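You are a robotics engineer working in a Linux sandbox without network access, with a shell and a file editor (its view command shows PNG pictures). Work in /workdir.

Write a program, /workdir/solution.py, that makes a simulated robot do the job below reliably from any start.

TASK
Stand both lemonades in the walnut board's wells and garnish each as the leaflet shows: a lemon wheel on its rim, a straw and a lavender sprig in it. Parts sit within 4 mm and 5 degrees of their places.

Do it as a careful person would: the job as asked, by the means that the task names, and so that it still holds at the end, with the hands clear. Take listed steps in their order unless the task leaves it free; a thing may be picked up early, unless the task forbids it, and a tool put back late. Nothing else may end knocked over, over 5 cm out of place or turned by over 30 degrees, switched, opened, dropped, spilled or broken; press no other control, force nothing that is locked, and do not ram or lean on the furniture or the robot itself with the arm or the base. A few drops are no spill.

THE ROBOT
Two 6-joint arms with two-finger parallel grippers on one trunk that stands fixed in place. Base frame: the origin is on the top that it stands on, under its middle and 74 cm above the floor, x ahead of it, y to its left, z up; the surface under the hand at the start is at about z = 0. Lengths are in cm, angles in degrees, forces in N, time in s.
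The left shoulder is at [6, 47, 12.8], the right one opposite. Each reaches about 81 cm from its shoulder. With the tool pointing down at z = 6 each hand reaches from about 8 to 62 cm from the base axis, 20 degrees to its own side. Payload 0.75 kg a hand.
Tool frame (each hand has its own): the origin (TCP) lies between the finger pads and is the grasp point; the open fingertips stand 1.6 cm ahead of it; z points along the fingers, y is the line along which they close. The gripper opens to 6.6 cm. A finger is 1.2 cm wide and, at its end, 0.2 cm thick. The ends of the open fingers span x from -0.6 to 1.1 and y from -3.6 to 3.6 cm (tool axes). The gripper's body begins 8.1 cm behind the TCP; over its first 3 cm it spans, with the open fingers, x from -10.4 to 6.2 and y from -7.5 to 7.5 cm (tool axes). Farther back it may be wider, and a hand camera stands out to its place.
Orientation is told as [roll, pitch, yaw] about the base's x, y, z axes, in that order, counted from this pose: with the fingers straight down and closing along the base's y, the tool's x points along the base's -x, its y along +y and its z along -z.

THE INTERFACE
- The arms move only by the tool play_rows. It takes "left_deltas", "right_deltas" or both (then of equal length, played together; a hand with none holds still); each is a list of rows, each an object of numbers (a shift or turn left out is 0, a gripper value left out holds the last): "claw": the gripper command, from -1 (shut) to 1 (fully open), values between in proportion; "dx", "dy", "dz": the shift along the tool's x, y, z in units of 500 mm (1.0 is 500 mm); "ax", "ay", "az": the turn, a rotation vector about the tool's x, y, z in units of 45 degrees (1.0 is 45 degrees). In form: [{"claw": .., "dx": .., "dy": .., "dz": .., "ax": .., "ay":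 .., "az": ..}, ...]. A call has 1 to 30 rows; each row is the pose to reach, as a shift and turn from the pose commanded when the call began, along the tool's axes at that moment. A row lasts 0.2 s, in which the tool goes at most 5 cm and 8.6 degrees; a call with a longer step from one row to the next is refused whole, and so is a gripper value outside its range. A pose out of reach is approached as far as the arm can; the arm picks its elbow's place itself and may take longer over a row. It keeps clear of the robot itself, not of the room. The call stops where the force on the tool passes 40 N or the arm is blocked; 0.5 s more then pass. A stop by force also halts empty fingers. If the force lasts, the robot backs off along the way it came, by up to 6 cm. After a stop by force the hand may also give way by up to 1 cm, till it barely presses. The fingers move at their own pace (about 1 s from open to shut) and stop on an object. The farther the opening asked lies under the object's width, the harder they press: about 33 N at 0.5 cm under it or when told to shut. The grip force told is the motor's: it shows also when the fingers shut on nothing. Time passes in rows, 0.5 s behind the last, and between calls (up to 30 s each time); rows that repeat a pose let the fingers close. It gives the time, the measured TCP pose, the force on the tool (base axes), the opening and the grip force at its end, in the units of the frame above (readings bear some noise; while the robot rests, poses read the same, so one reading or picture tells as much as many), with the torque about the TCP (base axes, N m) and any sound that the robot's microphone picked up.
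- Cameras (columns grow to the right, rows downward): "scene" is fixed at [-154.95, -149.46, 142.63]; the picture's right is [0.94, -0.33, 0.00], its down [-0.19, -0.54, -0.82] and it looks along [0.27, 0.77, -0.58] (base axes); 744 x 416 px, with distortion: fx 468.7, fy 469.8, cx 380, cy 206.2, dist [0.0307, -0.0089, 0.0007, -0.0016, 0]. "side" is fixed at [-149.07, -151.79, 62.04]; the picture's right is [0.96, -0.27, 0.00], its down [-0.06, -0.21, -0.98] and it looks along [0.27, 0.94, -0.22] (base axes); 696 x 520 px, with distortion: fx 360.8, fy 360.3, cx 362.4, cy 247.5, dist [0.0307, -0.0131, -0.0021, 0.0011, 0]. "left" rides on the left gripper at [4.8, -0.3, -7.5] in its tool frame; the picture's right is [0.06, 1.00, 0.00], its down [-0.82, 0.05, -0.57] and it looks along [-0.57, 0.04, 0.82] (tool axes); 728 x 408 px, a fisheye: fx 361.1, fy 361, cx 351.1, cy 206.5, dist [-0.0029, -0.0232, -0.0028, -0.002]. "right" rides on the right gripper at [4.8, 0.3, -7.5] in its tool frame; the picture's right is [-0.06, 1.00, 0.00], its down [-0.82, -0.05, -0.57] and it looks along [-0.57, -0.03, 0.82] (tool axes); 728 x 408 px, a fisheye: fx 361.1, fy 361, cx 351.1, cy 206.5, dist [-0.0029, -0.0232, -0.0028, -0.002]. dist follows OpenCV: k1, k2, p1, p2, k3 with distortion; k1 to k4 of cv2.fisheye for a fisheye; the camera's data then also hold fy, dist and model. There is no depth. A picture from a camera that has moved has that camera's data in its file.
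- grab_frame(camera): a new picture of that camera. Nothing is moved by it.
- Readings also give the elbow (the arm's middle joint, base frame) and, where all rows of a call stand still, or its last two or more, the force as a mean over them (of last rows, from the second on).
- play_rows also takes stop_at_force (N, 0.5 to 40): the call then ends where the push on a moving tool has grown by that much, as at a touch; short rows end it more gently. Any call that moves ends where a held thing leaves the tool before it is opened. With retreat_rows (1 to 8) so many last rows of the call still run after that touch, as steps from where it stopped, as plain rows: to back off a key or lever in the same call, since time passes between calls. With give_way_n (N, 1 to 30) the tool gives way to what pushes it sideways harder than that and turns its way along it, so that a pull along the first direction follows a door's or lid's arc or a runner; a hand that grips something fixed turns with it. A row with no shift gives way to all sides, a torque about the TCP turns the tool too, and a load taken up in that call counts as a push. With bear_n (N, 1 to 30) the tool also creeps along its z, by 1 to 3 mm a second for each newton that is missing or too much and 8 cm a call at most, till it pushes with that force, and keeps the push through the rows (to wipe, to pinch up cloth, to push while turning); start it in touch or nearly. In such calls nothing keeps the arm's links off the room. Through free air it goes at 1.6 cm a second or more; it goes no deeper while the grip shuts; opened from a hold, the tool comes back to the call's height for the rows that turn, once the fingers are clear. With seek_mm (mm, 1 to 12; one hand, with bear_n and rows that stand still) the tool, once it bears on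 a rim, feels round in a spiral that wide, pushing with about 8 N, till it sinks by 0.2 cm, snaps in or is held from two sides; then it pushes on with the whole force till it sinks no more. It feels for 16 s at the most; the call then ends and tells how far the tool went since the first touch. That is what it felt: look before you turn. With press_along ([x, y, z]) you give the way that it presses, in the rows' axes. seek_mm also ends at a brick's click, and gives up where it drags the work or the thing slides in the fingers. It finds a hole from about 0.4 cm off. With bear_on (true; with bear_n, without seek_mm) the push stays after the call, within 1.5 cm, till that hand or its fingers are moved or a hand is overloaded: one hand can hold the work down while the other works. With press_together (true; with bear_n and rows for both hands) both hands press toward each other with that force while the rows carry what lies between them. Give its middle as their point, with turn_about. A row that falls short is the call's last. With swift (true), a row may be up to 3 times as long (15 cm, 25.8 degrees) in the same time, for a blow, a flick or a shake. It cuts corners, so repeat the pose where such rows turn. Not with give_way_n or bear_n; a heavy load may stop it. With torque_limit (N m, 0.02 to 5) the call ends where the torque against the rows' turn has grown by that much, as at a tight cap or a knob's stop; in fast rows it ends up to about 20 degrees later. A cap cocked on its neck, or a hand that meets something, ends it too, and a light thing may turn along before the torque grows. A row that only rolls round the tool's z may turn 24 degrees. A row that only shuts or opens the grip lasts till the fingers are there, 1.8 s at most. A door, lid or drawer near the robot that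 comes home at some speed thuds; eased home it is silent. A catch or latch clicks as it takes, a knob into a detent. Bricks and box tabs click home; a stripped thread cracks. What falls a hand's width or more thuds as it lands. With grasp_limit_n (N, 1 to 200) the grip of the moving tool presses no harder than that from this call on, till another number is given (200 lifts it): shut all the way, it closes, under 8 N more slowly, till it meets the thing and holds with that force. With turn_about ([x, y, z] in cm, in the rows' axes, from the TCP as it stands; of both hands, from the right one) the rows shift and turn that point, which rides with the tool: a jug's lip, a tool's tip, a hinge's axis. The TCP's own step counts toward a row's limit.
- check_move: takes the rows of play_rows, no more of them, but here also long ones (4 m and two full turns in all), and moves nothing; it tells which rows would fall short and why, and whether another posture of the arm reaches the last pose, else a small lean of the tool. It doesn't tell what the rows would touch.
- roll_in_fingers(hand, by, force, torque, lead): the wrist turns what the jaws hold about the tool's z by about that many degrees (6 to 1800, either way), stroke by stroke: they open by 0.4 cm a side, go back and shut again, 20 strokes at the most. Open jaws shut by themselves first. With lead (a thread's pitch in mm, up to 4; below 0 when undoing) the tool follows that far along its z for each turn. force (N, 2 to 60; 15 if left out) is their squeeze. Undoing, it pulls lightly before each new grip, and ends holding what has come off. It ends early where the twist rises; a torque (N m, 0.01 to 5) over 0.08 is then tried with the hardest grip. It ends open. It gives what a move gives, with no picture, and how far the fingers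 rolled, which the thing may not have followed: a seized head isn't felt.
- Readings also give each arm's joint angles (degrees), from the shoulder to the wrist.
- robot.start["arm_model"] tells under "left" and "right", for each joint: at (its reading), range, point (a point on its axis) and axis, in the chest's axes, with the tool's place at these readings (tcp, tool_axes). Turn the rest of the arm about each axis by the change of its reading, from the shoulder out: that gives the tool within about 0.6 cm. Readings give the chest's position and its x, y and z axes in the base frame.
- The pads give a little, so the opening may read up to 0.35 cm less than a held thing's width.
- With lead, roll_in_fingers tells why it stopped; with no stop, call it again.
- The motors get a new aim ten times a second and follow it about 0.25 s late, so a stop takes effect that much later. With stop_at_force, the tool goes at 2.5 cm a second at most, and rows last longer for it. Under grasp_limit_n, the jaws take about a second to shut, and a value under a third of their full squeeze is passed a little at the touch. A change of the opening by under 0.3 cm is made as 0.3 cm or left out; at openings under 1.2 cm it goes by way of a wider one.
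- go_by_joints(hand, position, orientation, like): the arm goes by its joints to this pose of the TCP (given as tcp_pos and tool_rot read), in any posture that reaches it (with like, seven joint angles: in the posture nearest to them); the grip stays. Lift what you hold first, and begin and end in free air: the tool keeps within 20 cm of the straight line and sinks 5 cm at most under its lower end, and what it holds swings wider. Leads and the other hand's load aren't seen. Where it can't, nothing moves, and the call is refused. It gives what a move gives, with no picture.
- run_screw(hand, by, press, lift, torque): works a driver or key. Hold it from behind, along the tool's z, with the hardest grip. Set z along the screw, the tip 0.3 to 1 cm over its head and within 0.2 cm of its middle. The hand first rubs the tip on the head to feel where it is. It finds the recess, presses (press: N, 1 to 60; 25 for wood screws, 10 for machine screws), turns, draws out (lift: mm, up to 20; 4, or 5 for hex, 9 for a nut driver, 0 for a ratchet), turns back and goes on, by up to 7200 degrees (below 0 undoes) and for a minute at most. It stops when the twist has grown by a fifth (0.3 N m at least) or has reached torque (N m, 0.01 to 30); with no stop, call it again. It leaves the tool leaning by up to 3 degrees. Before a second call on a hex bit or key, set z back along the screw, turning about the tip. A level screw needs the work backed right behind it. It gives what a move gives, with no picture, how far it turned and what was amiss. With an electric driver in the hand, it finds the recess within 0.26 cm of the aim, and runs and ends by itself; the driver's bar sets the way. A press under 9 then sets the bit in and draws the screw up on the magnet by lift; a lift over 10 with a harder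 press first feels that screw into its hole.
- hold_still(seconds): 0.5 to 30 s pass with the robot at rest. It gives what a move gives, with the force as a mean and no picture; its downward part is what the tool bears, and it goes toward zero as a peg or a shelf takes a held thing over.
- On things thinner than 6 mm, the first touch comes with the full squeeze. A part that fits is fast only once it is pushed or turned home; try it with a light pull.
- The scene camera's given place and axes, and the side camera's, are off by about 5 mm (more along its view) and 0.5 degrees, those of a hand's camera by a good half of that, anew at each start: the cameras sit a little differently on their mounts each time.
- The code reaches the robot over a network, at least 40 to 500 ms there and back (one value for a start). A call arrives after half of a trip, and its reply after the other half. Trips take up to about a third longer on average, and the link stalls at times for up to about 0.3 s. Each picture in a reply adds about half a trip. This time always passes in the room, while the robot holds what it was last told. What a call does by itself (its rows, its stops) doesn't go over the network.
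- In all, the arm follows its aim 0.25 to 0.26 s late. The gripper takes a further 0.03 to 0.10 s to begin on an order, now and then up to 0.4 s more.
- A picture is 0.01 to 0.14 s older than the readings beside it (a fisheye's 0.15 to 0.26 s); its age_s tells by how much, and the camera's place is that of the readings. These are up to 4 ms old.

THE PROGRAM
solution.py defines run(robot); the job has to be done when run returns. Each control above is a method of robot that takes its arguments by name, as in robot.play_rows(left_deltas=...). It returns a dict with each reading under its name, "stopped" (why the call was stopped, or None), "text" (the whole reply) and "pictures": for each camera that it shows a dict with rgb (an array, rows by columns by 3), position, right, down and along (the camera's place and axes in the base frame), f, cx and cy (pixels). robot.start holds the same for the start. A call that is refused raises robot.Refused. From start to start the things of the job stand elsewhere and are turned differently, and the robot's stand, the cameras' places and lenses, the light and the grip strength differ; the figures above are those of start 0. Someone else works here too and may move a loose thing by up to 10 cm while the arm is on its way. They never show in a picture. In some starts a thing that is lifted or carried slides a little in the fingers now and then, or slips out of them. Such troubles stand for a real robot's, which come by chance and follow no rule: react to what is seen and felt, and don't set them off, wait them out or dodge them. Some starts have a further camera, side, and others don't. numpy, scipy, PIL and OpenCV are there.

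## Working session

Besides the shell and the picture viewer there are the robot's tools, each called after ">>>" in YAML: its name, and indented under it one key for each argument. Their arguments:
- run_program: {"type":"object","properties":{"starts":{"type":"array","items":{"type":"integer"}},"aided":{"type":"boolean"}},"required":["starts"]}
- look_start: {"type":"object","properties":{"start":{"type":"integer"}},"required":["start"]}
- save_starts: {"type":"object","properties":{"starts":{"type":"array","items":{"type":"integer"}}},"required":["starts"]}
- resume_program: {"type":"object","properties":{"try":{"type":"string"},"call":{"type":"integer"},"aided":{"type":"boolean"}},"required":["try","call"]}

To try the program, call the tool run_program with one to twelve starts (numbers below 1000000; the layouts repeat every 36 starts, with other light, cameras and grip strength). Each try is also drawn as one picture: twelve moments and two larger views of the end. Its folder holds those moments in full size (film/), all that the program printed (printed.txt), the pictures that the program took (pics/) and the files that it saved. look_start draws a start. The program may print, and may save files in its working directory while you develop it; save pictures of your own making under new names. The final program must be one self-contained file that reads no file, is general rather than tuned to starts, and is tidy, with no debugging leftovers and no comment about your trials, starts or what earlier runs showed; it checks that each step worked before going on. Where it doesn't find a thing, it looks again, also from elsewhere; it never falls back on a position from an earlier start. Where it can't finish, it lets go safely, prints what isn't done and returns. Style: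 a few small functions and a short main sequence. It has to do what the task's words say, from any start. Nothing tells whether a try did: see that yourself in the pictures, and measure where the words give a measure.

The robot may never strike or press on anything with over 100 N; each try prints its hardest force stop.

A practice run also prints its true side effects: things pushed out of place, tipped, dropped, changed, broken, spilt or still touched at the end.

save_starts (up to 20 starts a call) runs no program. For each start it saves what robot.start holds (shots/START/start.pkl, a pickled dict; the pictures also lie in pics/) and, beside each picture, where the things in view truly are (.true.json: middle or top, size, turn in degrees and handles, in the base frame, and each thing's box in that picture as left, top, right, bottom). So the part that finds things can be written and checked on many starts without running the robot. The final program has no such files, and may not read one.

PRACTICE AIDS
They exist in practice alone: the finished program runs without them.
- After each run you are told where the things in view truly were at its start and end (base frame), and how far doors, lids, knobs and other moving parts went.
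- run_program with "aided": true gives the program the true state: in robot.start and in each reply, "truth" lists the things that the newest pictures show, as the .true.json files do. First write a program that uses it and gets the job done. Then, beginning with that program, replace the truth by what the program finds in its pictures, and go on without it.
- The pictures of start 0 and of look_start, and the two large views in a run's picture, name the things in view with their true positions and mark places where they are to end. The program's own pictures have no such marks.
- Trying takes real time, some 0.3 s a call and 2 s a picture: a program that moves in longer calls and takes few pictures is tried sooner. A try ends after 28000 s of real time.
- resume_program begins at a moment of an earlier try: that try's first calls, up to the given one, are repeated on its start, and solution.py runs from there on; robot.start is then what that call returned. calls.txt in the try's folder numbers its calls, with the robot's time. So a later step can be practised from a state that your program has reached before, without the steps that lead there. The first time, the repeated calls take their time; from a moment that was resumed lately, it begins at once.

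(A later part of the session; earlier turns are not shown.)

```bash
cd /workdir; ls; wc -l src/*; cat src/a_geom.py src/b_view.py
```

```text
__pycache__
dev
old
pics
runs
shots
solution.py
src
start0
  171 src/a_geom.py
  171 src/b_view.py
  317 src/c_things.py
  219 src/d_arm.py
  137 src/e_plan.py
  183 src/f_cell.py
  286 src/g_steps.py
   78 src/z_main.py
 1562 total
"""Two garnished lemonades on the walnut board.

Both arms first calibrate themselves on the board with their hand cameras. The left arm then
stands the glasses in the wells, the right arm sets the lemon wheels and the straws, and the left
arm adds the lavender. Every step is aimed by sight and checked afterwards.

Lengths are in cm and angles in degrees. A pose is [x, y, z, yaw, pitch, tilt] of the TCP: the
fingers point down, lean by pitch toward the heading yaw, and by tilt to its left.
"""
from collections import Counter
from copy import copy
from itertools import product
from types import SimpleNamespace

import cv2
import numpy as np
from scipy.ndimage import gaussian_filter, gaussian_filter1d, map_coordinates, maximum_filter1d
from scipy.optimize import least_squares
from scipy.spatial.transform import Rotation

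X, Y, Z = np.eye(3)
DOWN = np.diag([-1.0, 1.0, -1.0])
SIDE = {"left": 1, "right": -1}
UPPER_ARM, FOREARM, HAND, KINK = 30.594, 30.0, 19.97, 11.31
JOINT_LOW = np.array([-170, -100, 16, -165, 22, -168])
JOINT_HIGH = np.array([170, 66, 165, 165, 122, 168])
OPEN = 6.6
FRICTION = np.array([0.17, 0.5, 0.5, 0.15, 0.13, 0.15])  # half of each joint's dead band


class Trouble(Exception):
    """A step cannot be done as planned."""


class Missing(Trouble):
    """A thing is not where it ought to be."""


class Slipped(Trouble):
    """A thing has left an arm's fingers."""

    def __init__(self, arm, thing):
        super().__init__(f"the {thing.NAME} has slipped out of the fingers")
        self.arm, self.thing = arm, thing


# ---------------------------------------------------------------- geometry

def unit(v):
    return v / (np.linalg.norm(v, axis=-1, keepdims=True) + 1e-12)


def dot(a, b):
    return np.sum(a * b, -1)


def turn(vector):
    """Rotation matrices for rotation vectors in degrees."""
    return Rotation.from_rotvec(np.radians(vector)).as_matrix()


def turned_by(R):
    return np.degrees(Rotation.from_matrix(R).as_rotvec())


def about(axis, angle):
    """Rotation matrices for turns about a unit axis."""
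    angle, K = np.radians(angle), np.cross(np.eye(3), axis)
    return np.eye(3) + np.multiply.outer(np.sin(angle), K) + np.multiply.outer(1 - np.cos(angle), K @ K)


def swing(a, b):
    """The least turn from one unit vector to another."""
    return turn(unit(np.cross(a, b)) * angle_between(a, b))


def angle_between(a, b):
    return np.degrees(np.arctan2(np.linalg.norm(np.cross(a, b), axis=-1), dot(a, b)))


def heading(angle):
    return about(Z, angle) @ X


def bearing(v):
    return np.degrees(np.arctan2(v[..., 1], v[..., 0]))


def wrap(angle, middle=0.0, period=360.0):
    return (angle - middle + period / 2) % period - period / 2 + middle


def ring(n):
    return heading(np.arange(n) * 360.0 / n)


def axes_of(pose):
    """The tool's axes at a pose, as columns."""
    return about(Z, pose[..., 3]) @ about(Y, -pose[..., 4]) @ about(X, pose[..., 5]) @ DOWN


def pose_of(hand, p, R):
    yaw, pitch, tilt = Rotation.from_matrix(R @ DOWN).as_euler("ZYX", degrees=True).T
    return np.concatenate([p, np.stack([wrap(yaw, -65 * SIDE[hand]), -pitch, tilt], -1)], -1)


def shifted(poses, by):
    return poses + np.concatenate([by, 0 * by], -1)


def backed(poses, distance):
    """Poses drawn back along the fingers."""
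    return shifted(poses, -distance * axes_of(poses)[..., 2])


def shoulder(hand):
    return np.array([6.0, 47.0 * SIDE[hand], 12.8])


def forward(hand, q):
    """TCP, tool axes, elbow and wrist for joint angles."""
    s, (q1, q2, q3, q4, q5, q6) = SIDE[hand], np.moveaxis(q, -1, 0)
    waist = about(Z, -s * q1)
    elbow = shoulder(hand) + UPPER_ARM * (waist @ about(Y, q2 + KINK))[..., 2]
    fore = waist @ about(Y, q2 + q3)
    wrist = elbow + FOREARM * fore[..., 2]
    R = fore @ about(Z, -s * q4) @ about(Y, q5) @ about(Z, -s * q6)
    return wrist + HAND * R[..., 2], R, elbow, wrist


def inverse(hand, p, R):
    """Joint angles for a TCP and tool axes; out of reach, the elbow comes out past its limit."""
    s, w = SIDE[hand], p - HAND * R[..., 2] - shoulder(hand)
    d = np.linalg.norm(w, axis=-1)
    lean = np.degrees(np.arccos(w[..., 2] / d))
    up, down = (np.degrees(np.arccos(np.clip((a * a + d * d - b * b) / (2 * a * d), -1, 1)))
                for a, b in ((UPPER_ARM, FOREARM), (FOREARM, UPPER_ARM)))
    fore = about(Z, bearing(w)) @ about(Y, lean + down)
    W = np.swapaxes(fore, -1, -2) @ R
    q4 = np.degrees(np.arctan2(W[..., 1, 2], W[..., 0, 2]))
    q5 = np.degrees(np.arccos(np.clip(W[..., 2, 2], -1, 1)))
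    q6 = np.degrees(np.arctan2(W[..., 2, 1], -W[..., 2, 0]))
    return np.stack([-s * bearing(w), lean - up - KINK, up + down + KINK, -s * q4, q5, -s * q6], -1)


class Camera:
    """A fisheye picture and where it was taken from."""

    def __init__(self, picture, p, R):
        self.picture, self.p, self.R = picture, p, R
        self.focal = np.array([picture["f"], picture["fy"]])
        self.middle = np.array([picture["cx"], picture["cy"]])
        self.size = np.array(picture["rgb"].shape[1::-1])

    def stretch(self, angle):
        return np.polyval(np.r_[self.picture["dist"][::-1], 1], np.minimum(angle, 1.25) ** 2)

    def pixels(self, points):
        v = (points - self.p) @ self.R
        angle = np.arctan2(np.hypot(v[..., 0], v[..., 1]), v[..., 2])
        return unit(v[..., :2]) * (angle * self.stretch(angle))[..., None] * self.focal + self.middle

    def rays(self, pixels):
        m = (pixels - self.middle) / self.focal
        angle = radius = np.linalg.norm(m, axis=-1, keepdims=True)
        for _ in range(8):
            angle = radius / self.stretch(angle)
        return np.concatenate([unit(m) * np.sin(angle), np.cos(angle)], -1) @ self.R.T

    def holds(self, pixels, margin=3):
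        return np.all((pixels > margin) & (pixels < self.size - 1 - margin), -1)


# ---------------------------------------------------------------- pictures

# A finger in tool axes, y counted from its pad: the edges that the hand's camera sees, and its hull.
FINGER_EDGES = np.array([[1.71, 2.17, -2.78], [0.86, 0.03, 1.70], [-0.13, -0.01, 1.58], [-2.42, 0.64, -4.70]])
FINGER_HULL = np.vstack([FINGER_EDGES, [[2.3, 2.7, -5.0], [2.15, 2.65, -3.5], [2.15, 0.6, -3.5], [1.8, 3.2, -6.5],
                                        [-2.9, 0.7, -6.2], [-2.0, 3.4, -7.0], [1.5, 0.6, -7.0]]])
# Hues as ranges of log(red / green) and of log(green / blue) in white light.
HUES = {"walnut": (0.12, 0.55, 0.05, 0.5), "lemon": (-0.1, 0.25, 0.55, 3.0), "copper": (0.32, 0.9, 0.3, 1.3),
        "drink": (0.18, 1.0, -1.0, -0.15), "bloom": (-0.05, 0.32, -1.0, -0.15), "leaf": (-0.6, -0.03, 0.08, 0.9)}


def finger_points(points, gap):
    """Points of both fingers at an opening."""
    return ((points + Y * gap / 2) * np.array([[[1, 1, 1]], [[1, -1, 1]]])).reshape(-1, 3)


def sample(image, pixels):
    return map_coordinates(image, [pixels[..., 1], pixels[..., 0]], order=1, mode="nearest")


class View(Camera):
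    """A hand camera's picture with its colour maps and the part of it that the fingers leave free."""

    def __init__(self, picture, tool, mount, gap):
        super().__init__(picture, *mount)
        hidden = np.zeros(self.size[::-1], np.uint8)
        for hull in finger_points(FINGER_HULL, gap).reshape(2, -1, 3):
            pixels = self.pixels(np.linspace(hull[:, None], hull[None], 5).reshape(-1, 3))
            cv2.fillConvexPoly(hidden, cv2.convexHull(pixels.astype(np.int32)), 1)
        self.free = 1 - cv2.dilate(hidden, np.ones((7, 7)))
        self.tool, self.gap, self.p, self.R = tool, gap, tool[0] + tool[1] @ mount[0], tool[1] @ mount[1]
        rgb = picture["rgb"].astype(np.float32) + 6
        grey = (rgb.min(2) > 80) & (rgb.max(2) < np.minimum(255, 1.35 * rgb.min(2)))
        if grey.sum() > 500:
            rgb /= np.median(rgb[grey] / rgb[grey].mean(1, keepdims=True), 0)
        red, green, blue = np.log(cv2.GaussianBlur(rgb, (0, 0), 0.7)).transpose(2, 0, 1)
        self.maps = {"light": np.log(rgb.mean(2)), "blue": rgb[..., 2] / 255, "red": red - green, "yellow": green - blue}

    def at(self, name, pixels):
        if name in self.maps:
            return sample(self.maps[name], pixels)
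        red, yellow = self.at("red", pixels), self.at("yellow", pixels)
        if name == "warm":
            return red + yellow
        limits = HUES[name]
        inside = np.min([red - limits[0], limits[1] - red, yellow - limits[2], limits[3] - yellow], 0)
        return np.clip(0.5 + inside / 0.1, 0, 1)

    def shows(self, pixels):
        return self.holds(pixels) & (sample(self.free, pixels) > 0)

    def moved(self, change):
        """This view with the camera shifted and turned about the TCP."""
        other, D, (p, R) = copy(self), turn(change[3:]), self.tool
        other.tool, other.p, other.R = (p + change[:3], D @ R), p + change[:3] + D @ (self.p - p), D @ self.R
        return other


def probe(view, thing, curve, steps):
    """Look across one curve of a thing's outline.

    Gives, for its points in view: where they are, how their pixels move across the curve with them,
    the curve's normals in the picture, and how much each step along these looks like the edge.
    """
    points, along, outward, response = curve
    points = thing.place(points)
    shown = view.shows(view.pixels(points))
    points, along, outward = points[shown], along[shown] @ thing.R.T, outward[shown] @ thing.R.T
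    pixels = view.pixels(points)
    slopes = (view.pixels(points[:, None] + 0.01 * np.eye(3)) - pixels[:, None]) / 0.01
    normals = unit(np.einsum("ni,nij->nj", along, slopes))[:, ::-1] * [1, -1]
    normals *= np.sign(np.einsum("ni,nij,nj->n", outward, slopes, normals))[:, None]
    slopes = dot(slopes, normals[:, None])

    def spots(offset):
        return pixels[:, None] + (steps + offset)[..., None] * normals[:, None]

    strength = response(lambda name, d=0: view.at(name, spots(d)), np.linalg.norm(slopes, axis=1, keepdims=True))
    return points, slopes, normals, np.maximum(strength, 0) * view.shows(spots(0))


def find_edges(view, thing, reach):
    """Seek a thing's outline in a picture, within reach of where it ought to be.

    Gives the outline's points in view, their slopes, how many pixels outward their edges lie
    (nan where there is none), and the number of each point's curve.
    """
    steps = np.linspace(-1, 1, 49) * max(2.5, reach * view.focal[0] / np.linalg.norm(thing.p - view.p))
    parts = [probe(view, thing, curve, steps) for curve in thing.outline(thing.local(view.p))]
    points, slopes, normals, strength = map(np.concatenate, zip(*parts))
    strength = gaussian_filter1d(strength, max(0.5, 0.4 / (steps[1] - steps[0])), axis=1)
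    crests = np.sqrt(np.minimum(strength, 4)) * (strength > 1) * (strength == maximum_filter1d(strength, 3, axis=1))
    crests[:, [0, -1]] = 0
    shifts = (np.linspace(0, 1, 9)[:, None, None] * ring(32)[:, :2]).reshape(-1, 2)
    index = np.rint((normals @ shifts.T + 1) * 24).astype(int)
    votes = np.take_along_axis(gaussian_filter1d(crests, 2.5, axis=1), index, 1).sum(0) * (1 - 0.3 * dot(shifts, shifts))
    crests *= np.exp(-((np.arange(49) - index[:, [np.argmax(votes)]]) / 14) ** 2)
    gaps = np.where(crests.max(1) > 0.05, steps[np.argmax(crests, 1)], np.nan)
    return points, slopes, gaps, np.repeat(range(len(parts)), [len(part[0]) for part in parts])


def spread(shift, angle):
    """How far something may be off its pose: along x, y and z, then about them."""
    return np.r_[np.broadcast_to(shift, 3), np.broadcast_to(angle, 3)] + 1e-4


FIXED, STRAY = spread(0, 0), spread(0.15, 0.25)  # a view to go by, and one from another posture


def measure(views, things, spreads, reaches=(0.8, 0.4, 0.15, 0.08)):
    """Shift and turn views and things, within their spreads, till the outlines lie on the pictures' edges.

    The result has the moved views and things, their covariance, and for each view and thing how many
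    points of the outline are in view (shown) and how many lie on an edge (hits).
    """
    n, spreads = len(views), np.concatenate(spreads)
    x = np.zeros(len(spreads))
    for reach in reaches:
        moved = [item.moved(change) for item, change in zip([*views, *things], x.reshape(-1, 6))]
        rows, notes = [], []
        for i, j in product(range(n), range(n, len(moved))):
            points, slopes, gaps, curves = find_edges(moved[i], moved[j], reach)
            row = np.zeros((len(points), len(moved), 6))
            for k, centre, sign in ((i, moved[i].tool[0], -1), (j, moved[j].p, 1)):
                row[:, k] = sign * np.c_[slopes, np.radians(np.cross(points - centre, slopes))]
            pair, scale = i * len(things) + j - n, np.linalg.norm(slopes, axis=1)
            rows.append(row.reshape(len(points), len(x)))
            notes.append(np.c_[gaps, np.hypot(0.4, moved[j].FUZZ * scale), 0.2 * reach * scale, 10 * pair + curves])
        gaps, error, slack, curves = np.vstack(notes).T
        found, pairs = ~np.isnan(gaps), (curves // 10).astype(int)
        step, covariance, misses = solve(np.vstack(rows)[found], gaps[found], error[found], slack[found],
                                         curves[found], x, spreads)
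        x = x + step
    moved = [item.moved(change) for item, change in zip([*views, *things], x.reshape(-1, 6))]
    shown, hits = (np.bincount(chosen, minlength=n * len(things)).reshape(n, -1)
                   for chosen in (pairs, pairs[found][np.abs(misses) < 2 * error[found]]))
    return SimpleNamespace(views=moved[:n], things=moved[n:], covariance=covariance, shown=shown, hits=hits)


def quality(fit, thing=0, views=slice(None)):
    """About the share of a thing's outline that a measurement found in some of its views."""
    return fit.hits[views, thing].sum() / (fit.shown[views, thing].sum() + 30)


def solve(slopes, gaps, error, slack, curves, x, spreads):
    """One robust step of measure. Blur and glare may make each curve as a whole seem a little wider or thinner."""
    member = curves[:, None] == np.unique(curves)
    A, prior = np.c_[slopes, member], np.r_[spreads, np.full(member.shape[1], 0.5)] ** -2
    x, misses = np.pad(x, (0, member.shape[1])), np.zeros(len(gaps))
    trust = 1 / (error ** 2 * np.maximum(1, member @ member.sum(0) / 20))
    for _ in range(6):
        weight = trust / (1 + (misses / np.maximum(error, slack)) ** 2) ** 1.5
        covariance = np.linalg.inv(A.T * weight @ A + np.diag(prior))
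        step = covariance @ (A.T @ (weight * gaps) - prior * x)
        misses = gaps - A @ step
    return step[:len(spreads)], covariance[:len(spreads), :len(spreads)], misses


def grid(low, high, step):
    return np.stack(np.meshgrid(*(np.arange(a, b, step) for a, b in zip(low, high)), indexing="ij"), -1)


def peaks(score, cells, count, apart):
    """The best cells of a score, no two of them close together."""
    score, cells, best = score.ravel().copy(), cells.reshape(score.size, -1), []
    while len(best) < count and score.max() > 0:
        best.append(cells[np.argmax(score)])
        score[np.linalg.norm(cells[:, :2] - best[-1][:2], axis=1) < apart] = 0
    return best
```

```bash
cd /workdir; cat src/c_things.py src/d_arm.py
```

```text
# ---------------------------------------------------------------- things
# An outline is a list of curves: points, tangents, outward normals, and a function that tells how much a
# spot looks like that edge (1 and more: enough). It gets at(map, pixels outward) and the pixels to a cm.

def rise(at, name, offset=0.0):
    """How much a map grows outward."""
    return at(name, offset + 0.8) - at(name, offset - 0.8)


def trough(at, name, half):
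    """How much lower a map is in a stripe of some half width than on both sides of it."""
    return np.minimum(rise(at, name, half), -rise(at, name, -half))


def prism(eye, rim, normals, up, low, high, count=5):
    """The outline of a prism as an eye sees it."""
    facing, parts = dot(eye - rim, normals) > 0, []
    for height, out in ((low, -up), (high, up)):
        edge = facing != (dot(eye - height * up, out) > 0)
        parts.append((rim[edge] + height * up, np.cross(up, normals[edge]), np.where(facing[:, None], out, normals)[edge]))
    for i in np.flatnonzero(facing != np.roll(facing, 1)):
        parts.append(line(rim[i] + low * up, rim[i] + high * up, normals[i], count))
    return joined(parts)


def line(a, b, outward, count):
    return np.linspace(a, b, count + 2)[1:-1], np.tile(b - a, (count, 1)), np.tile(outward, (count, 1))


def joined(parts):
    return tuple(map(np.concatenate, zip(*parts)))


def column(low, high, radius, step):
    """Balls [x, y, z, radius] along the z axis."""
    heights = np.linspace(low + radius, high - radius, int(np.ceil((high - low - 2 * radius) / step)) + 1)
    return np.c_[np.outer(heights, Z), np.full(len(heights), radius)]


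class Thing:
    """A thing at a pose. Its p is the point by which it is gripped, GRIP above the origin of its shape.

    To find it: its HUE shows over the heights CORE, with RADIUS; at the start p is REST high, it is turned
    like one of TURNS and known to within SPREAD. A picture of it should show its MARKS. BALLS fill it.
    To take it: the HAND leans by one of PITCHES, comes from one of SPINS, squeezes with FORCE to one of the
    GAPS and lifts it by LIFT. To set it: SEAT is the place of its origin (outward, back, up) from the middle
    of a glass's foot; it halts at STAGES off that place, is let go DROP above it, and has to end within LEEWAY.
    """
    GRIP, FUZZ, TURNS, SPINS, LOOSE = 0.0, 0.025, [np.eye(3)], np.arange(0, 360, 6), spread(0.6, 3)

    def __init__(self, p, R):
        self.p, self.R = p, R

    def place(self, points):
        return self.p + (points - self.GRIP * Z) @ self.R.T

    def local(self, points):
        return (points - self.p) @ self.R + self.GRIP * Z

    def moved(self, change):
        return type(self)(self.p + change[:3], turn(change[3:]) @ self.R)

    def carried(self, p, R):
        return type(self)(p + R @ self.p, R @ self.R)

    def seen_from(self, p, R):
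        return type(self)(R.T @ (self.p - p), R.T @ self.R)

    def balls(self):
        return self.place(self.BALLS[:, :3]), self.BALLS[:, 3]

    def marks(self):
        return self.MARKS

    def stand(self):
        """What it stands in at the start, as [x, y, radius, bottom, top]."""
        return np.r_[self.p[:2], 0, 0, 0]

    def slumped(self, glass):
        """Other poses in which it may come to rest at a glass."""
        return []


class Fingers(Thing):
    """The open fingers, in tool axes."""

    def outline(self, eye):
        edges = zip(FINGER_EDGES, FINGER_EDGES[1:], (X, -Y, -Y), (14, 6, 16))
        curve = map(finger_points, joined(line(*edge) for edge in edges), (OPEN, 0, 0))
        return [(*curve, lambda at, cm: 18 * rise(at, "blue") * (at("blue", -4) < 0.35))]


class Board(Thing):
    """The board, with its x toward the left well."""
    HALF, CORNER, TOP, FLOOR, WELLS, WELL_RADIUS = np.array([12.5, 6.0]), 2.58, 1.7, 0.8, np.outer([6, -6], X), 2.73
    BALLS = np.array([[x, y, -1.3, 3.0] for x in np.linspace(-9.8, 9.8, 6) for y in (-3.3, 0, 3.3)])
    MARKS = np.array([[x, y, 1.7] for x in (-12, 0, 12) for y in (-5.5, 5.5)])

    def rim(self, count):
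        points = ring(count)[:, :2] * self.HALF
        points /= np.abs(points / self.HALF).max(1, keepdims=True)
        core = np.clip(points, self.CORNER - self.HALF, self.HALF - self.CORNER)
        normals = np.c_[unit(points - core), np.zeros(count)]
        return np.c_[core, np.zeros(count)] + self.CORNER * normals, normals

    def outline(self, eye):
        def edge(at, cm):
            wood = np.maximum(at("warm", -2.5), at("warm", -4.5)) - at("warm", 3) > 0.1
            return 22 * rise(at, "blue") * wood * (at("blue", 3) > 0.25)

        def well_edge(at, cm):
            return 11 * rise(at, "light") * (at("red", 2.5) > 0.1) * (at("red", -4) > 0.1) * (at("yellow", -4) > 0)

        curves = [(*prism(eye, *self.rim(140), Z, 0, self.TOP, 1), edge)]
        for well in self.WELLS:
            far = ring(40)[dot(ring(40), unit(well - eye)) > 0.15]
            curves.append((well + self.TOP * Z + self.WELL_RADIUS * far, np.cross(Z, far), far, well_edge))
        return curves


class Glass(Thing):
    NAME, HUE, CORE, RADIUS, REST = "glass", "drink", (6, 11), 2.0, 11.5
    GRIP, HEIGHT, LEVEL, RIM = 11.5, 15.0, 11.15, 2.8
    BALLS, SPREAD = column(0, 15, 2.9, 2), spread((1, 1, 0.3), 0.2)
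    MARKS = np.vstack([np.outer([0.5, 7], Z), 2.8 * ring(4) + 15 * Z])
    HAND, PITCHES, FORCE, GAPS, LIFT = "left", (30, 22, 38, 46), 30, (5.1, 6.0), 3.0
    SEAT, STAGES, DROP, LEEWAY = (0, 0, 0), np.outer([3.2, 1.2, 0.35], Z), -0.1, (0.6, 0.6, 0.5)

    def outline(self, eye):
        def rim(at, cm):
            outer, inner = (side * rise(at, "light", side * np.maximum(0.8, 0.09 * cm)) for side in (1, -1))
            return 9 * np.minimum(np.abs(outer), np.abs(inner)) * (outer * inner > 0)

        def wall(at, cm):
            beyond = np.max([np.hypot(6 * rise(at, "light", d), 16 * rise(at, "yellow", d)) for d in (2.5, 4)], 0)
            step = 16 * np.maximum(rise(at, "yellow"), 0) + 6 * np.abs(rise(at, "light"))
            return step * (at("yellow", 2.5) > -0.05) - 0.7 * beyond

        points, along, outward = prism(eye, 2.6 * ring(36), ring(36), Z, 0, self.LEVEL, 14)
        points[:, :2] *= np.interp(points[:, 2:], [0, 10.5, self.LEVEL], [2.47, 2.7, 2.5]) / 2.6
        return [(self.HEIGHT * Z + self.RIM * ring(60), np.cross(Z, ring(60)), ring(60), rim), (points, along, outward, wall)]


class Wheel(Thing):
    """A lemon wheel about its middle, with y across its faces and the slit downward."""
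    NAME, HUE, CORE, RADIUS, REST = "lemon wheel", "lemon", (0.6, 2.2), 0.8, 4.9
    GRIP, TURNS, SPINS, LOOSE = 1.7, about(Z, np.array([-60, 0, 60])), np.array([0, 180]), spread(0.6, 0.8)
    BALLS = np.array([[2 * np.cos(a), 0, 2 * np.sin(a), 0.5] for a in np.radians(np.arange(0, 360, 20))])
    SPREAD, MARKS = spread((1, 1, 0.3), (0.5, 0.5, 20)), np.array([[2.4, 0, 0], [-2.4, 0, 0], [0, 0, -2], [0, 0, 0]])
    HAND, PITCHES, FORCE, GAPS, LIFT = "right", (35, 28, 42, 20, 50, 10, 58, 0), 5, (0.35, 0.9), 4.5
    SEAT, STAGES, DROP, LEEWAY = (2.8, 0, 14.6), np.outer([5, 3.3, 0.5], Z), -0.05, (0.45, 0.36, 0.5)

    def stand(self):
        return np.r_[(self.p + 3.3 * self.R[:, 0] * np.sign(self.R[0, 0]))[:2], 4.8, 0, 3.6]

    def outline(self, eye):
        def edge(at, cm):
            return -7 * rise(at, "yellow") * (at("yellow", -2) > 0.4) * (at("red", -2) < 0.35)

        normals = ring(60)[:, [0, 2, 1]]
        curve = prism(eye, 2.5 * normals, normals, Y, -0.35, 0.35)
        curves = [(*(part[(np.abs(curve[0][:, 0]) > 0.6) | (curve[0][:, 2] > 0)] for part in curve), edge)]
        if abs(unit(eye)[1]) > 0.5:
            face = 0.35 * np.sign(eye[1]) * Y
            curves.append((*joined(line(face + [0.2 * s, 0, -1.9], face + [0.2 * s, 0, 0.2], -s * X, 7) for s in (1, -1)), edge))
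        return curves


class Stick(Thing):
    """A thing that stays upright on its foot only if it is let go plumb, to within LEAN."""
    PITCHES, DROP, LEEWAY = (55, 48, 62, 40), 0.18, (0.36, 0.36, 1.5)
    STAGES = np.array([(-5.4, 0, 4), (-5.4, 0, 0.5), (-5.4, 0, 15.5), (0, 0, 15.5), (0, 0, 1.5)])

    def sunk(self):
        """How much of its length is hidden in the drink, or in what it stands in."""
        foot = self.place(0 * Z)[2]
        return np.clip(((12.2 if foot > 1.4 else 7) - foot) / self.R[2, 2], 0, 12)

    def marks(self):
        return self.MARKS[self.MARKS[:, 2] >= self.sunk()]

    def slumped(self, glass):
        foot = self.place(0 * Z)
        axes = unit(glass.place(2.3 * ring(12) + glass.HEIGHT * Z) - foot)
        return [type(self)(foot + self.GRIP * axis, swing(self.R[:, 2], axis) @ self.R) for axis in axes]


class Straw(Stick):
    NAME, HUE, CORE, RADIUS, REST = "straw", "copper", (7, 19.5), 0.3, 18.9
    GRIP, LENGTH, LEAN = 18.3, 20.0, 0.25
    BALLS, SPREAD, MARKS = column(0, 20, 0.45, 1), spread((1, 1, 0.3), 0.7), np.outer([0, 4, 8, 11, 14, 17], Z)
    HAND, FORCE, GAPS, LIFT, SEAT = "right", 12, (0.45, 1.0), 6.5, (-0.6, 0.73, 1.2)

    def bare(self):
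        return BareStraw(self.p, self.R)

    def stand(self):
        return np.r_[self.p[:2], 4, 0, 5]

    def outline(self, eye):
        def edge(at, cm):
            return -8 * rise(at, "warm") * (at("red", -np.maximum(1.5, 0.15 * cm)) > 0.22)

        return [(*prism(eye, 0.4 * ring(16), ring(16), Z, self.sunk(), self.LENGTH, 40), edge)]


class Sprig(Stick):
    NAME, HUE, CORE, RADIUS, REST = "lavender sprig", "bloom", (20.3, 21.9), 0.4, 20.5
    GRIP, LENGTH, LEAN, FUZZ = 21.6, 23.0, 0.13, 0.08
    TURNS = about(Z, np.arange(0, 360, 60)) @ about(Y, 23)
    BALLS, SPREAD = np.vstack([column(0, 17.7, 0.3, 1), column(17.7, 23, 0.6, 1)]), spread((1, 1, 0.3), (3, 3, 25))
    MARKS = np.outer([0, 2, 7, 11, 15, 17, 19], Z)
    HAND, FORCE, GAPS, LIFT, SEAT = "left", 3, (0.7, 1.4), 9.5, (-0.6, -0.73, 1.25)

    def bare(self):
        return BareStem(self.p, self.R)

    def stand(self):
        return np.r_[self.place(4.9 * Z)[:2], 2.8, 0, 7]

    def outline(self, eye):
        def head(at, cm):
            inside = np.mean([at("yellow", d * cm) for d in (-0.4, -0.2, 0, 0.2, 0.4)], 0)
            return 9 * (np.minimum(at("yellow", -0.75 * cm), at("yellow", 0.75 * cm)) - inside) * (inside < -0.08)

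        def stem(at, cm):
            core = np.mean([at("leaf", d * cm) for d in (-0.24, -0.12, -0.06, 0, 0, 0.06, 0.12, 0.24)], 0)
            return 5 * core * (1 - np.minimum(at("leaf", -1.2 * cm), at("leaf", 1.2 * cm))) * (
                1 + np.clip(trough(at, "light", np.maximum(0.8, 0.12 * cm)), 0, 0.3))

        def end(at, cm):
            return 7 * (at("yellow", 0.25 * cm) - at("yellow", -0.25 * cm)) * (at("yellow", -0.25 * cm) < -0.1)

        side = unit(np.cross(Z, eye))
        ends = joined(line(z * Z - 0.3 * side, z * Z + 0.3 * side, s * Z, 3) for z, s in ((17.6, -1), (22.7, 1)))
        return [(*line(17.8 * Z, 22.6 * Z, side, 20), head), (*line(self.sunk() * Z, 17.6 * Z, side, 44), stem), (*ends, end)]


class BareStraw(Straw):
    """A straw that shows from end to end."""

    def sunk(self):
        return 0


class BareStem(Sprig):
    """A sprig's stem that shows from end to end, with the board behind its foot."""
    FUZZ = 0.01

    def sunk(self):
        return 0

    def outline(self, eye):
        def stem(at, cm):
            half = np.maximum(0.8, 0.1 * cm)
            dark, green = np.maximum([trough(at, "light", half), trough(at, "red", half + 0.5)], 0)
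            return 10 * dark * (at("red") < 0) + 40 * green

        def foot(at, cm):
            inside, outside = ([at("red", side * d) for d in (3, 5, 8)] for side in (-1, 1))
            return 20 * rise(at, "red") * (np.min(outside, 0) > np.max(inside, 0) + 0.05)

        side = unit(np.cross(Z, eye))
        return [(*line(0.2 * Z, 17.5 * Z, side, 100), stem), (*line(-0.07 * (Z + side), -0.07 * (Z - side), -Z, 3), foot)]


KINDS = Glass, Wheel, Straw, Sprig


def varied(views, point, count):
    """Some of the views, near to a point and from directions that differ."""
    sights = np.array([view.p - point for view in views]).reshape(-1, 3)
    apart, chosen = np.ones(len(views)), []
    for _ in range(min(count, len(views))):
        chosen.append(np.argmax(apart / np.linalg.norm(sights, axis=1)))
        apart = np.minimum(apart, np.linalg.norm(unit(sights) - unit(sights[chosen[-1]]), axis=1))
    return [views[i] for i in chosen]


def spot(kind, views, low, high):
    """Things of a kind that stand between two corners, the surest first: where the views agree on their hue."""
    cells = grid(low, high, 0.4)
    heights = kind.REST - kind.GRIP + np.linspace(*kind.CORE, 5)
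    points = np.dstack([cells, np.zeros(cells.shape[:2])])[:, :, None] + np.outer(heights, Z)
    votes = count = 0
    for view in views:
        pixels = view.pixels(points)
        shown = view.shows(pixels)
        votes, count = votes + np.mean(view.at(kind.HUE, pixels) * shown, -1), count + shown.mean(-1)
    score = gaussian_filter(np.maximum(votes / (count + 0.8) - 0.3, 0), kind.RADIUS / 0.8) - 0.02
    fits = []
    for cell in peaks(score, cells, 6, 4):
        p = np.r_[cell, kind.REST]
        near = varied([view for view in views if view.shows(view.pixels(p[None]))[0]], p, 6)
        if len(near) > 1:
            spreads = [STRAY] * len(near) + [kind.SPREAD]
            tries = [measure(near, [kind(p, R)], spreads, (1.5, 0.8, 0.4)) for R in kind.TURNS]
            fits.append(measure(near, max(tries, key=lambda fit: fit.hits.sum()).things, spreads))
    return sorted(fits, key=quality, reverse=True)


def spot_board(view, count=3):
    """Likely poses of the board: a walnut patch of its shape on bright ground."""
    cells = grid((-10, -45), (50, 45), 0.5)
    pixels = view.pixels(np.dstack([cells, np.full(cells.shape[:2], 1.2)]))
    wood, shown = view.at("walnut", pixels), view.shows(pixels)
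    bright = (view.at("blue", pixels) > 0.4) * (view.at("red", pixels) < 0.1)
    scores, turns = [], about(Z, np.arange(0, 180, 6))
    for R in turns:
        local = np.abs(grid((-17, -17), (17.1, 17.1), 0.5) @ R[:2, :2])
        inner, outer = (np.all(local < Board.HALF + margin, -1) * 1.0 for margin in (0, 3))
        scores.append(sum(cv2.filter2D(image * shown, -1, kernel, borderType=cv2.BORDER_CONSTANT) for image, kernel in
                          ((wood - 0.3 - 0.5 * bright, inner), (0.3 * bright - wood, outer - inner))))
    places = np.dstack([cells, np.argmax(scores, 0)])
    return [Board(np.r_[x, y, 0], turns[int(i)]) for x, y, i in peaks(np.max(scores, 0), places, count, 5)]


# ---------------------------------------------------------------- arms

# The hand as balls [x, y, z, radius] in tool axes; the fingers' y is counted from the pad.
FINGER_BALLS = np.array([[0.3, 0.1, 1.1, 0.55], [0.3, 0.4, 0.1, 0.75], [0.2, 0.9, -1.2, 1.0], [0.8, 1.4, -2.7, 1.2],
                         [-0.9, 1.4, -2.7, 1.2], [1.0, 1.6, -4.6, 1.4], [-1.5, 1.6, -4.6, 1.4], [0.6, 2.0, -6.8, 1.8],
                         [-1.5, 2.0, -6.8, 1.8]])
BODY_BALLS = np.array([[-0.4, y, -10.6, 3.0] for y in (-5.2, -1.8, 1.8, 5.2)] + [
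    [5.0, 0, -8.3, 1.6], [-8.0, 0, -10.6, 3.0], [-4.5, 0, -11.5, 2.6], [0, 0, -14.5, 4.0], [0, 0, -20, 3.6]])
# Prior spreads of an arm's calibration: six joint offsets, a shift, and a turn of the camera.
CALIBRATION_SPREAD = np.array([1.5, 1.2, 1.2, 3.5, 1.8, 3.5, 0.35, 0.35, 0.25, 0.2, 0.2, 0.2])


class Arm:
    """One arm: where it truly is, what its camera sees, and how to move it against its joints' friction."""

    def __init__(self, robot, hand):
        self.robot, self.hand = robot, hand
        self.calibration, self.slack = np.zeros(12), np.zeros(6)
        self.held = None  # in tool axes
        self.origin = None  # the poses after and before lifting it
        self.read(robot.start)
        p, R = forward(hand, self.q)[:2]
        self.picture = robot.start["pictures"][hand]
        eye, axes = self.given_eye(self.picture)
        self.given_mount = self.mount = R.T @ (eye - p), R.T @ axes

    @staticmethod
    def given_eye(picture):
        axes = np.array([picture["right"], picture["down"], picture["along"]], float).T
        return np.array(picture["position"], float), Rotation.from_matrix(axes).as_matrix()

    def call(self, control, **arguments):
        try:
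            return getattr(self.robot, control)(**arguments)
        except self.robot.Refused as refusal:
            raise Trouble(f"the {self.hand} arm refuses: {refusal}") from refusal

    def read(self, reply):
        R = Rotation.from_euler("xyz", reply[self.hand + "_tool_rot"], degrees=True).as_matrix() @ DOWN
        self.q = inverse(self.hand, np.array(reply[self.hand + "_tcp_pos"], float), R)
        self.gap, self.reply = reply[self.hand + "_finger_gap"], reply

    def true_tool(self, q, calibration=None):
        calibration = self.calibration if calibration is None else calibration
        p, R = forward(self.hand, q + calibration[:6])[:2]
        return p + calibration[6:9], R

    def true_mount(self, calibration=None):
        D = turn((self.calibration if calibration is None else calibration)[9:])
        return 1.6 * Z + D @ (self.mount[0] - 1.6 * Z), D @ self.mount[1]

    @property
    def tool(self):
        return self.true_tool(self.q)

    @property
    def pose(self):
        return pose_of(self.hand, *self.tool)

    @property
    def homeward(self):
        return unit((shoulder(self.hand) - self.tool[0]) * [1, 1, 0])

    @property
    def upright_pitch(self):
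        """The pitch at which the held thing is upright."""
        return np.degrees(np.arctan2(-self.held.R[0, 2], -self.held.R[2, 2]))

    def joints(self, poses):
        """The readings at which the tool truly has these poses."""
        return inverse(self.hand, poses[..., :3] - self.calibration[6:9], axes_of(poses)) - self.calibration[:6]

    def view_of(self, picture, gap):
        eye, axes = self.given_eye(picture)
        R = axes @ self.given_mount[1].T
        q = inverse(self.hand, eye - R @ self.given_mount[0], R)
        view = View(picture, self.true_tool(q), self.true_mount(), gap)
        view.q = q
        return view

    def look(self):
        self.read(self.call("hold_still", seconds=0.5))
        self.check_hold()
        return self.view_of(self.call("grab_frame", camera=self.hand)["pictures"][self.hand], self.gap)

    def check_hold(self):
        if self.held and (self.gap < self.held.GAPS[0] or "left the tool" in (self.reply["stopped"] or "")):
            thing, self.held = self.held.carried(*self.tool), None
            raise Slipped(self, thing)

    def balls(self, poses, empty=False):
        """Centres and radii of balls that fill the arm, the hand and its load (or the open hand) at some poses."""
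        load, sizes = self.held.balls() if self.held and not empty else (np.zeros((0, 3)), [])
        local = np.vstack([finger_points(FINGER_BALLS[:, :3], OPEN if empty else self.gap), BODY_BALLS[:, :3], load])
        hand = poses[..., None, :3] + local @ np.swapaxes(axes_of(poses), -1, -2)
        elbow, wrist = forward(self.hand, self.joints(poses))[2:]
        links = [shoulder(self.hand) + t * (elbow - shoulder(self.hand)) for t in (0.8, 1)]
        links += [elbow + t * (wrist - elbow) for t in (0.2, 0.4, 0.6, 0.8)]
        radii = np.r_[np.tile(FINGER_BALLS[:, 3], 2), BODY_BALLS[:, 3], sizes, [3.2] * 6]
        return np.concatenate([hand, np.stack(links, -2)], -2), radii

    def rows(self, joints):
        """The rows that lead from the first of some joint angles through the others."""
        p, R = forward(self.hand, joints)[:2]
        rows = np.c_[(p[1:] - p[0]) @ R[0] / 50, turned_by(R[0].T @ R[1:]) / 45]
        return {self.hand + "_deltas": [dict(zip(("dx", "dy", "dz", "ax", "ay", "az"), row)) for row in rows.tolist()]}

    def can_follow(self, corners):
        """Whether the robot keeps clear of itself on a way."""
        poses = polyline([self.pose, *corners], 1, 2)
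        poses = poses[np.unique(np.linspace(0, len(poses) - 1, 31).astype(int))]
        return "meet the robot" not in self.call("check_move", **self.rows(self.joints(poses)))["text"]

    def play(self, poses):
        """Play rows through some poses. Each joint is led by its friction's dead band, and eased at the end."""
        slack, last, aims = self.slack, self.q, [self.q + FRICTION * self.slack]
        for q in self.joints(poses):
            slack, last = np.clip(slack + (q - last) / 0.05, -1, 1), q
            aims.append(q + FRICTION * slack)
        aims = np.array(aims + [aims[-1], last])
        elbow, wrist = forward(self.hand, aims)[2:]
        aims[:, 1] -= 0.02 * np.linalg.norm((wrist - shoulder(self.hand))[:, :2], axis=1)
        aims[:, 2] -= 0.017 * np.linalg.norm((wrist - elbow)[:, :2], axis=1)
        self.read(self.call("play_rows", **self.rows(aims)))
        self.slack = np.clip(0.4 * (last - self.q) / FRICTION, -1, 1)
        self.check_hold()
        if self.reply["stopped"]:
            raise Trouble(f"the {self.hand} arm was stopped: {self.reply['stopped']}")
        if "out of reach" in self.reply["text"] and np.linalg.norm(self.tool[0] - poses[-1, :3]) > 0.5:
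            raise Trouble(f"the {self.hand} arm falls short of its aim")

    def move(self, *corners, step=2.5):
        """Go straight from corner to corner."""
        poses = polyline([self.pose, *corners], step, 2 * step)[1:]
        for part in np.array_split(poses, int(np.ceil(len(poses) / 27))):
            self.play(part)

    def settle(self, goal, within=0.1, lean=0.5, tries=6, step=1.0, run_up=()):
        """Move to a pose and correct, by way of a run-up, till the readings agree with it. Tells if they do."""
        for again in range(tries):
            self.move(*run_up[:again], goal, step=step)
            p, R = self.tool
            miss = turned_by(R @ axes_of(goal).T)
            if np.all(np.abs(p - goal[:3]) < within) and np.hypot(*miss[:2]) < lean and abs(miss[2]) < 0.8:
                return True
        return False

    def grip(self, gap, force=None):
        limit = {"grasp_limit_n": force} if force else {}
        rows = [{"claw": float(np.clip(2 * gap / OPEN - 1, -1, 1))}] * 4
        self.read(self.call("play_rows", **{self.hand + "_deltas": rows}, **limit))


def polyline(corners, step, turn_step):
    """Poses along straight lines between corners, evenly spaced."""
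    poses = [corners[0]]
    for a, b in zip(corners, corners[1:]):
        n = max(np.linalg.norm((b - a)[:3]) / step, turning(a, b) / turn_step, 1)
        poses += list(np.linspace(a, b, int(np.ceil(n)) + 1)[1:])
    return np.array(poses)


def turning(a, b):
    """An upper bound on the angle through which the tool turns from pose a to pose b."""
    yaw, pitch, tilt = np.moveaxis(np.abs(b - a)[..., 3:], -1, 0)
    lean = np.sin(np.radians(np.maximum(np.abs(a[..., 4]), np.abs(b[..., 4]))))
    return np.sqrt(yaw ** 2 + pitch ** 2 + tilt ** 2 + 2 * yaw * tilt * lean)


def fit_mount(arm, views):
    """Find where the camera sits on the hand, from the open fingers' edges in the mean of some pictures."""
    picture = dict(views[0].picture, rgb=np.mean([view.picture["rgb"] for view in views], 0))
    view = View(picture, (np.zeros(3), np.eye(3)), arm.given_mount, OPEN)
    view.free[:] = 1
    fit = measure([view], [Fingers(np.zeros(3), np.eye(3))], [spread(0.25, 0.3), FIXED], (0.6, 0.3, 0.15, 0.07, 0.04))
    if fit.hits.sum() > 0.6 * fit.shown.sum():
        arm.mount = fit.views[0].p, fit.views[0].R


def sight_board(view, guesses):
    """Measure a view's camera against the board; None if the board is near none of the guesses.

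    Gives the guess, and a function that tells how badly a camera pose and a board go with the picture.
    """
    fits = [measure([view], [guess], [spread(2, 3), FIXED], (2, 1.2, 0.6, 0.3, 0.2)) for guess in guesses]
    fit = max(fits, key=lambda fit: fit.hits.sum() ** 2 / (fit.shown.sum() + 1), default=None)
    if not fit or fit.hits.sum() < max(70, 0.6 * fit.shown.sum()):
        return None
    seen, guess = fit.views[0], fit.things[0]
    eye, axes, lever = seen.p, seen.R, seen.tool[0] - seen.p
    whiten = np.linalg.inv(np.linalg.cholesky(fit.covariance[:6, :6] + np.diag(spread(0.1, 0.2) ** 2)))

    def misfit(p, R, board):
        D = guess.R @ board.R.T @ R @ axes.T
        return whiten @ np.r_[guess.place(board.local(p)) - eye + D @ lever - lever, turned_by(D)]

    return guess, misfit


def calibrate(arms, sightings, board):
    """Fit both arms' calibrations and the board's pose to all sightings (arm, readings, misfit) of the board."""
    def board_at(x):
        return board.moved(np.r_[x[:2], 0, 0, 0, x[2]])

    def misfits(x):
        rows = [x[3:] / np.tile(CALIBRATION_SPREAD, len(arms))]
        for arm, q, misfit in sightings:
            calibration = x[3:].reshape(-1, 12)[arms.index(arm)]
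            (p, R), (eye, axes) = arm.true_tool(q, calibration), arm.true_mount(calibration)
            row = misfit(p + R @ eye, R @ axes, board_at(x))
            rows.append(row / (1 + row @ row / 40) ** 0.25)
        return np.concatenate(rows)

    x = least_squares(misfits, np.concatenate([np.zeros(3)] + [arm.calibration for arm in arms]), max_nfev=12).x
    for arm, calibration in zip(arms, x[3:].reshape(-1, 12)):
        arm.calibration = calibration
    return board_at(x)
```

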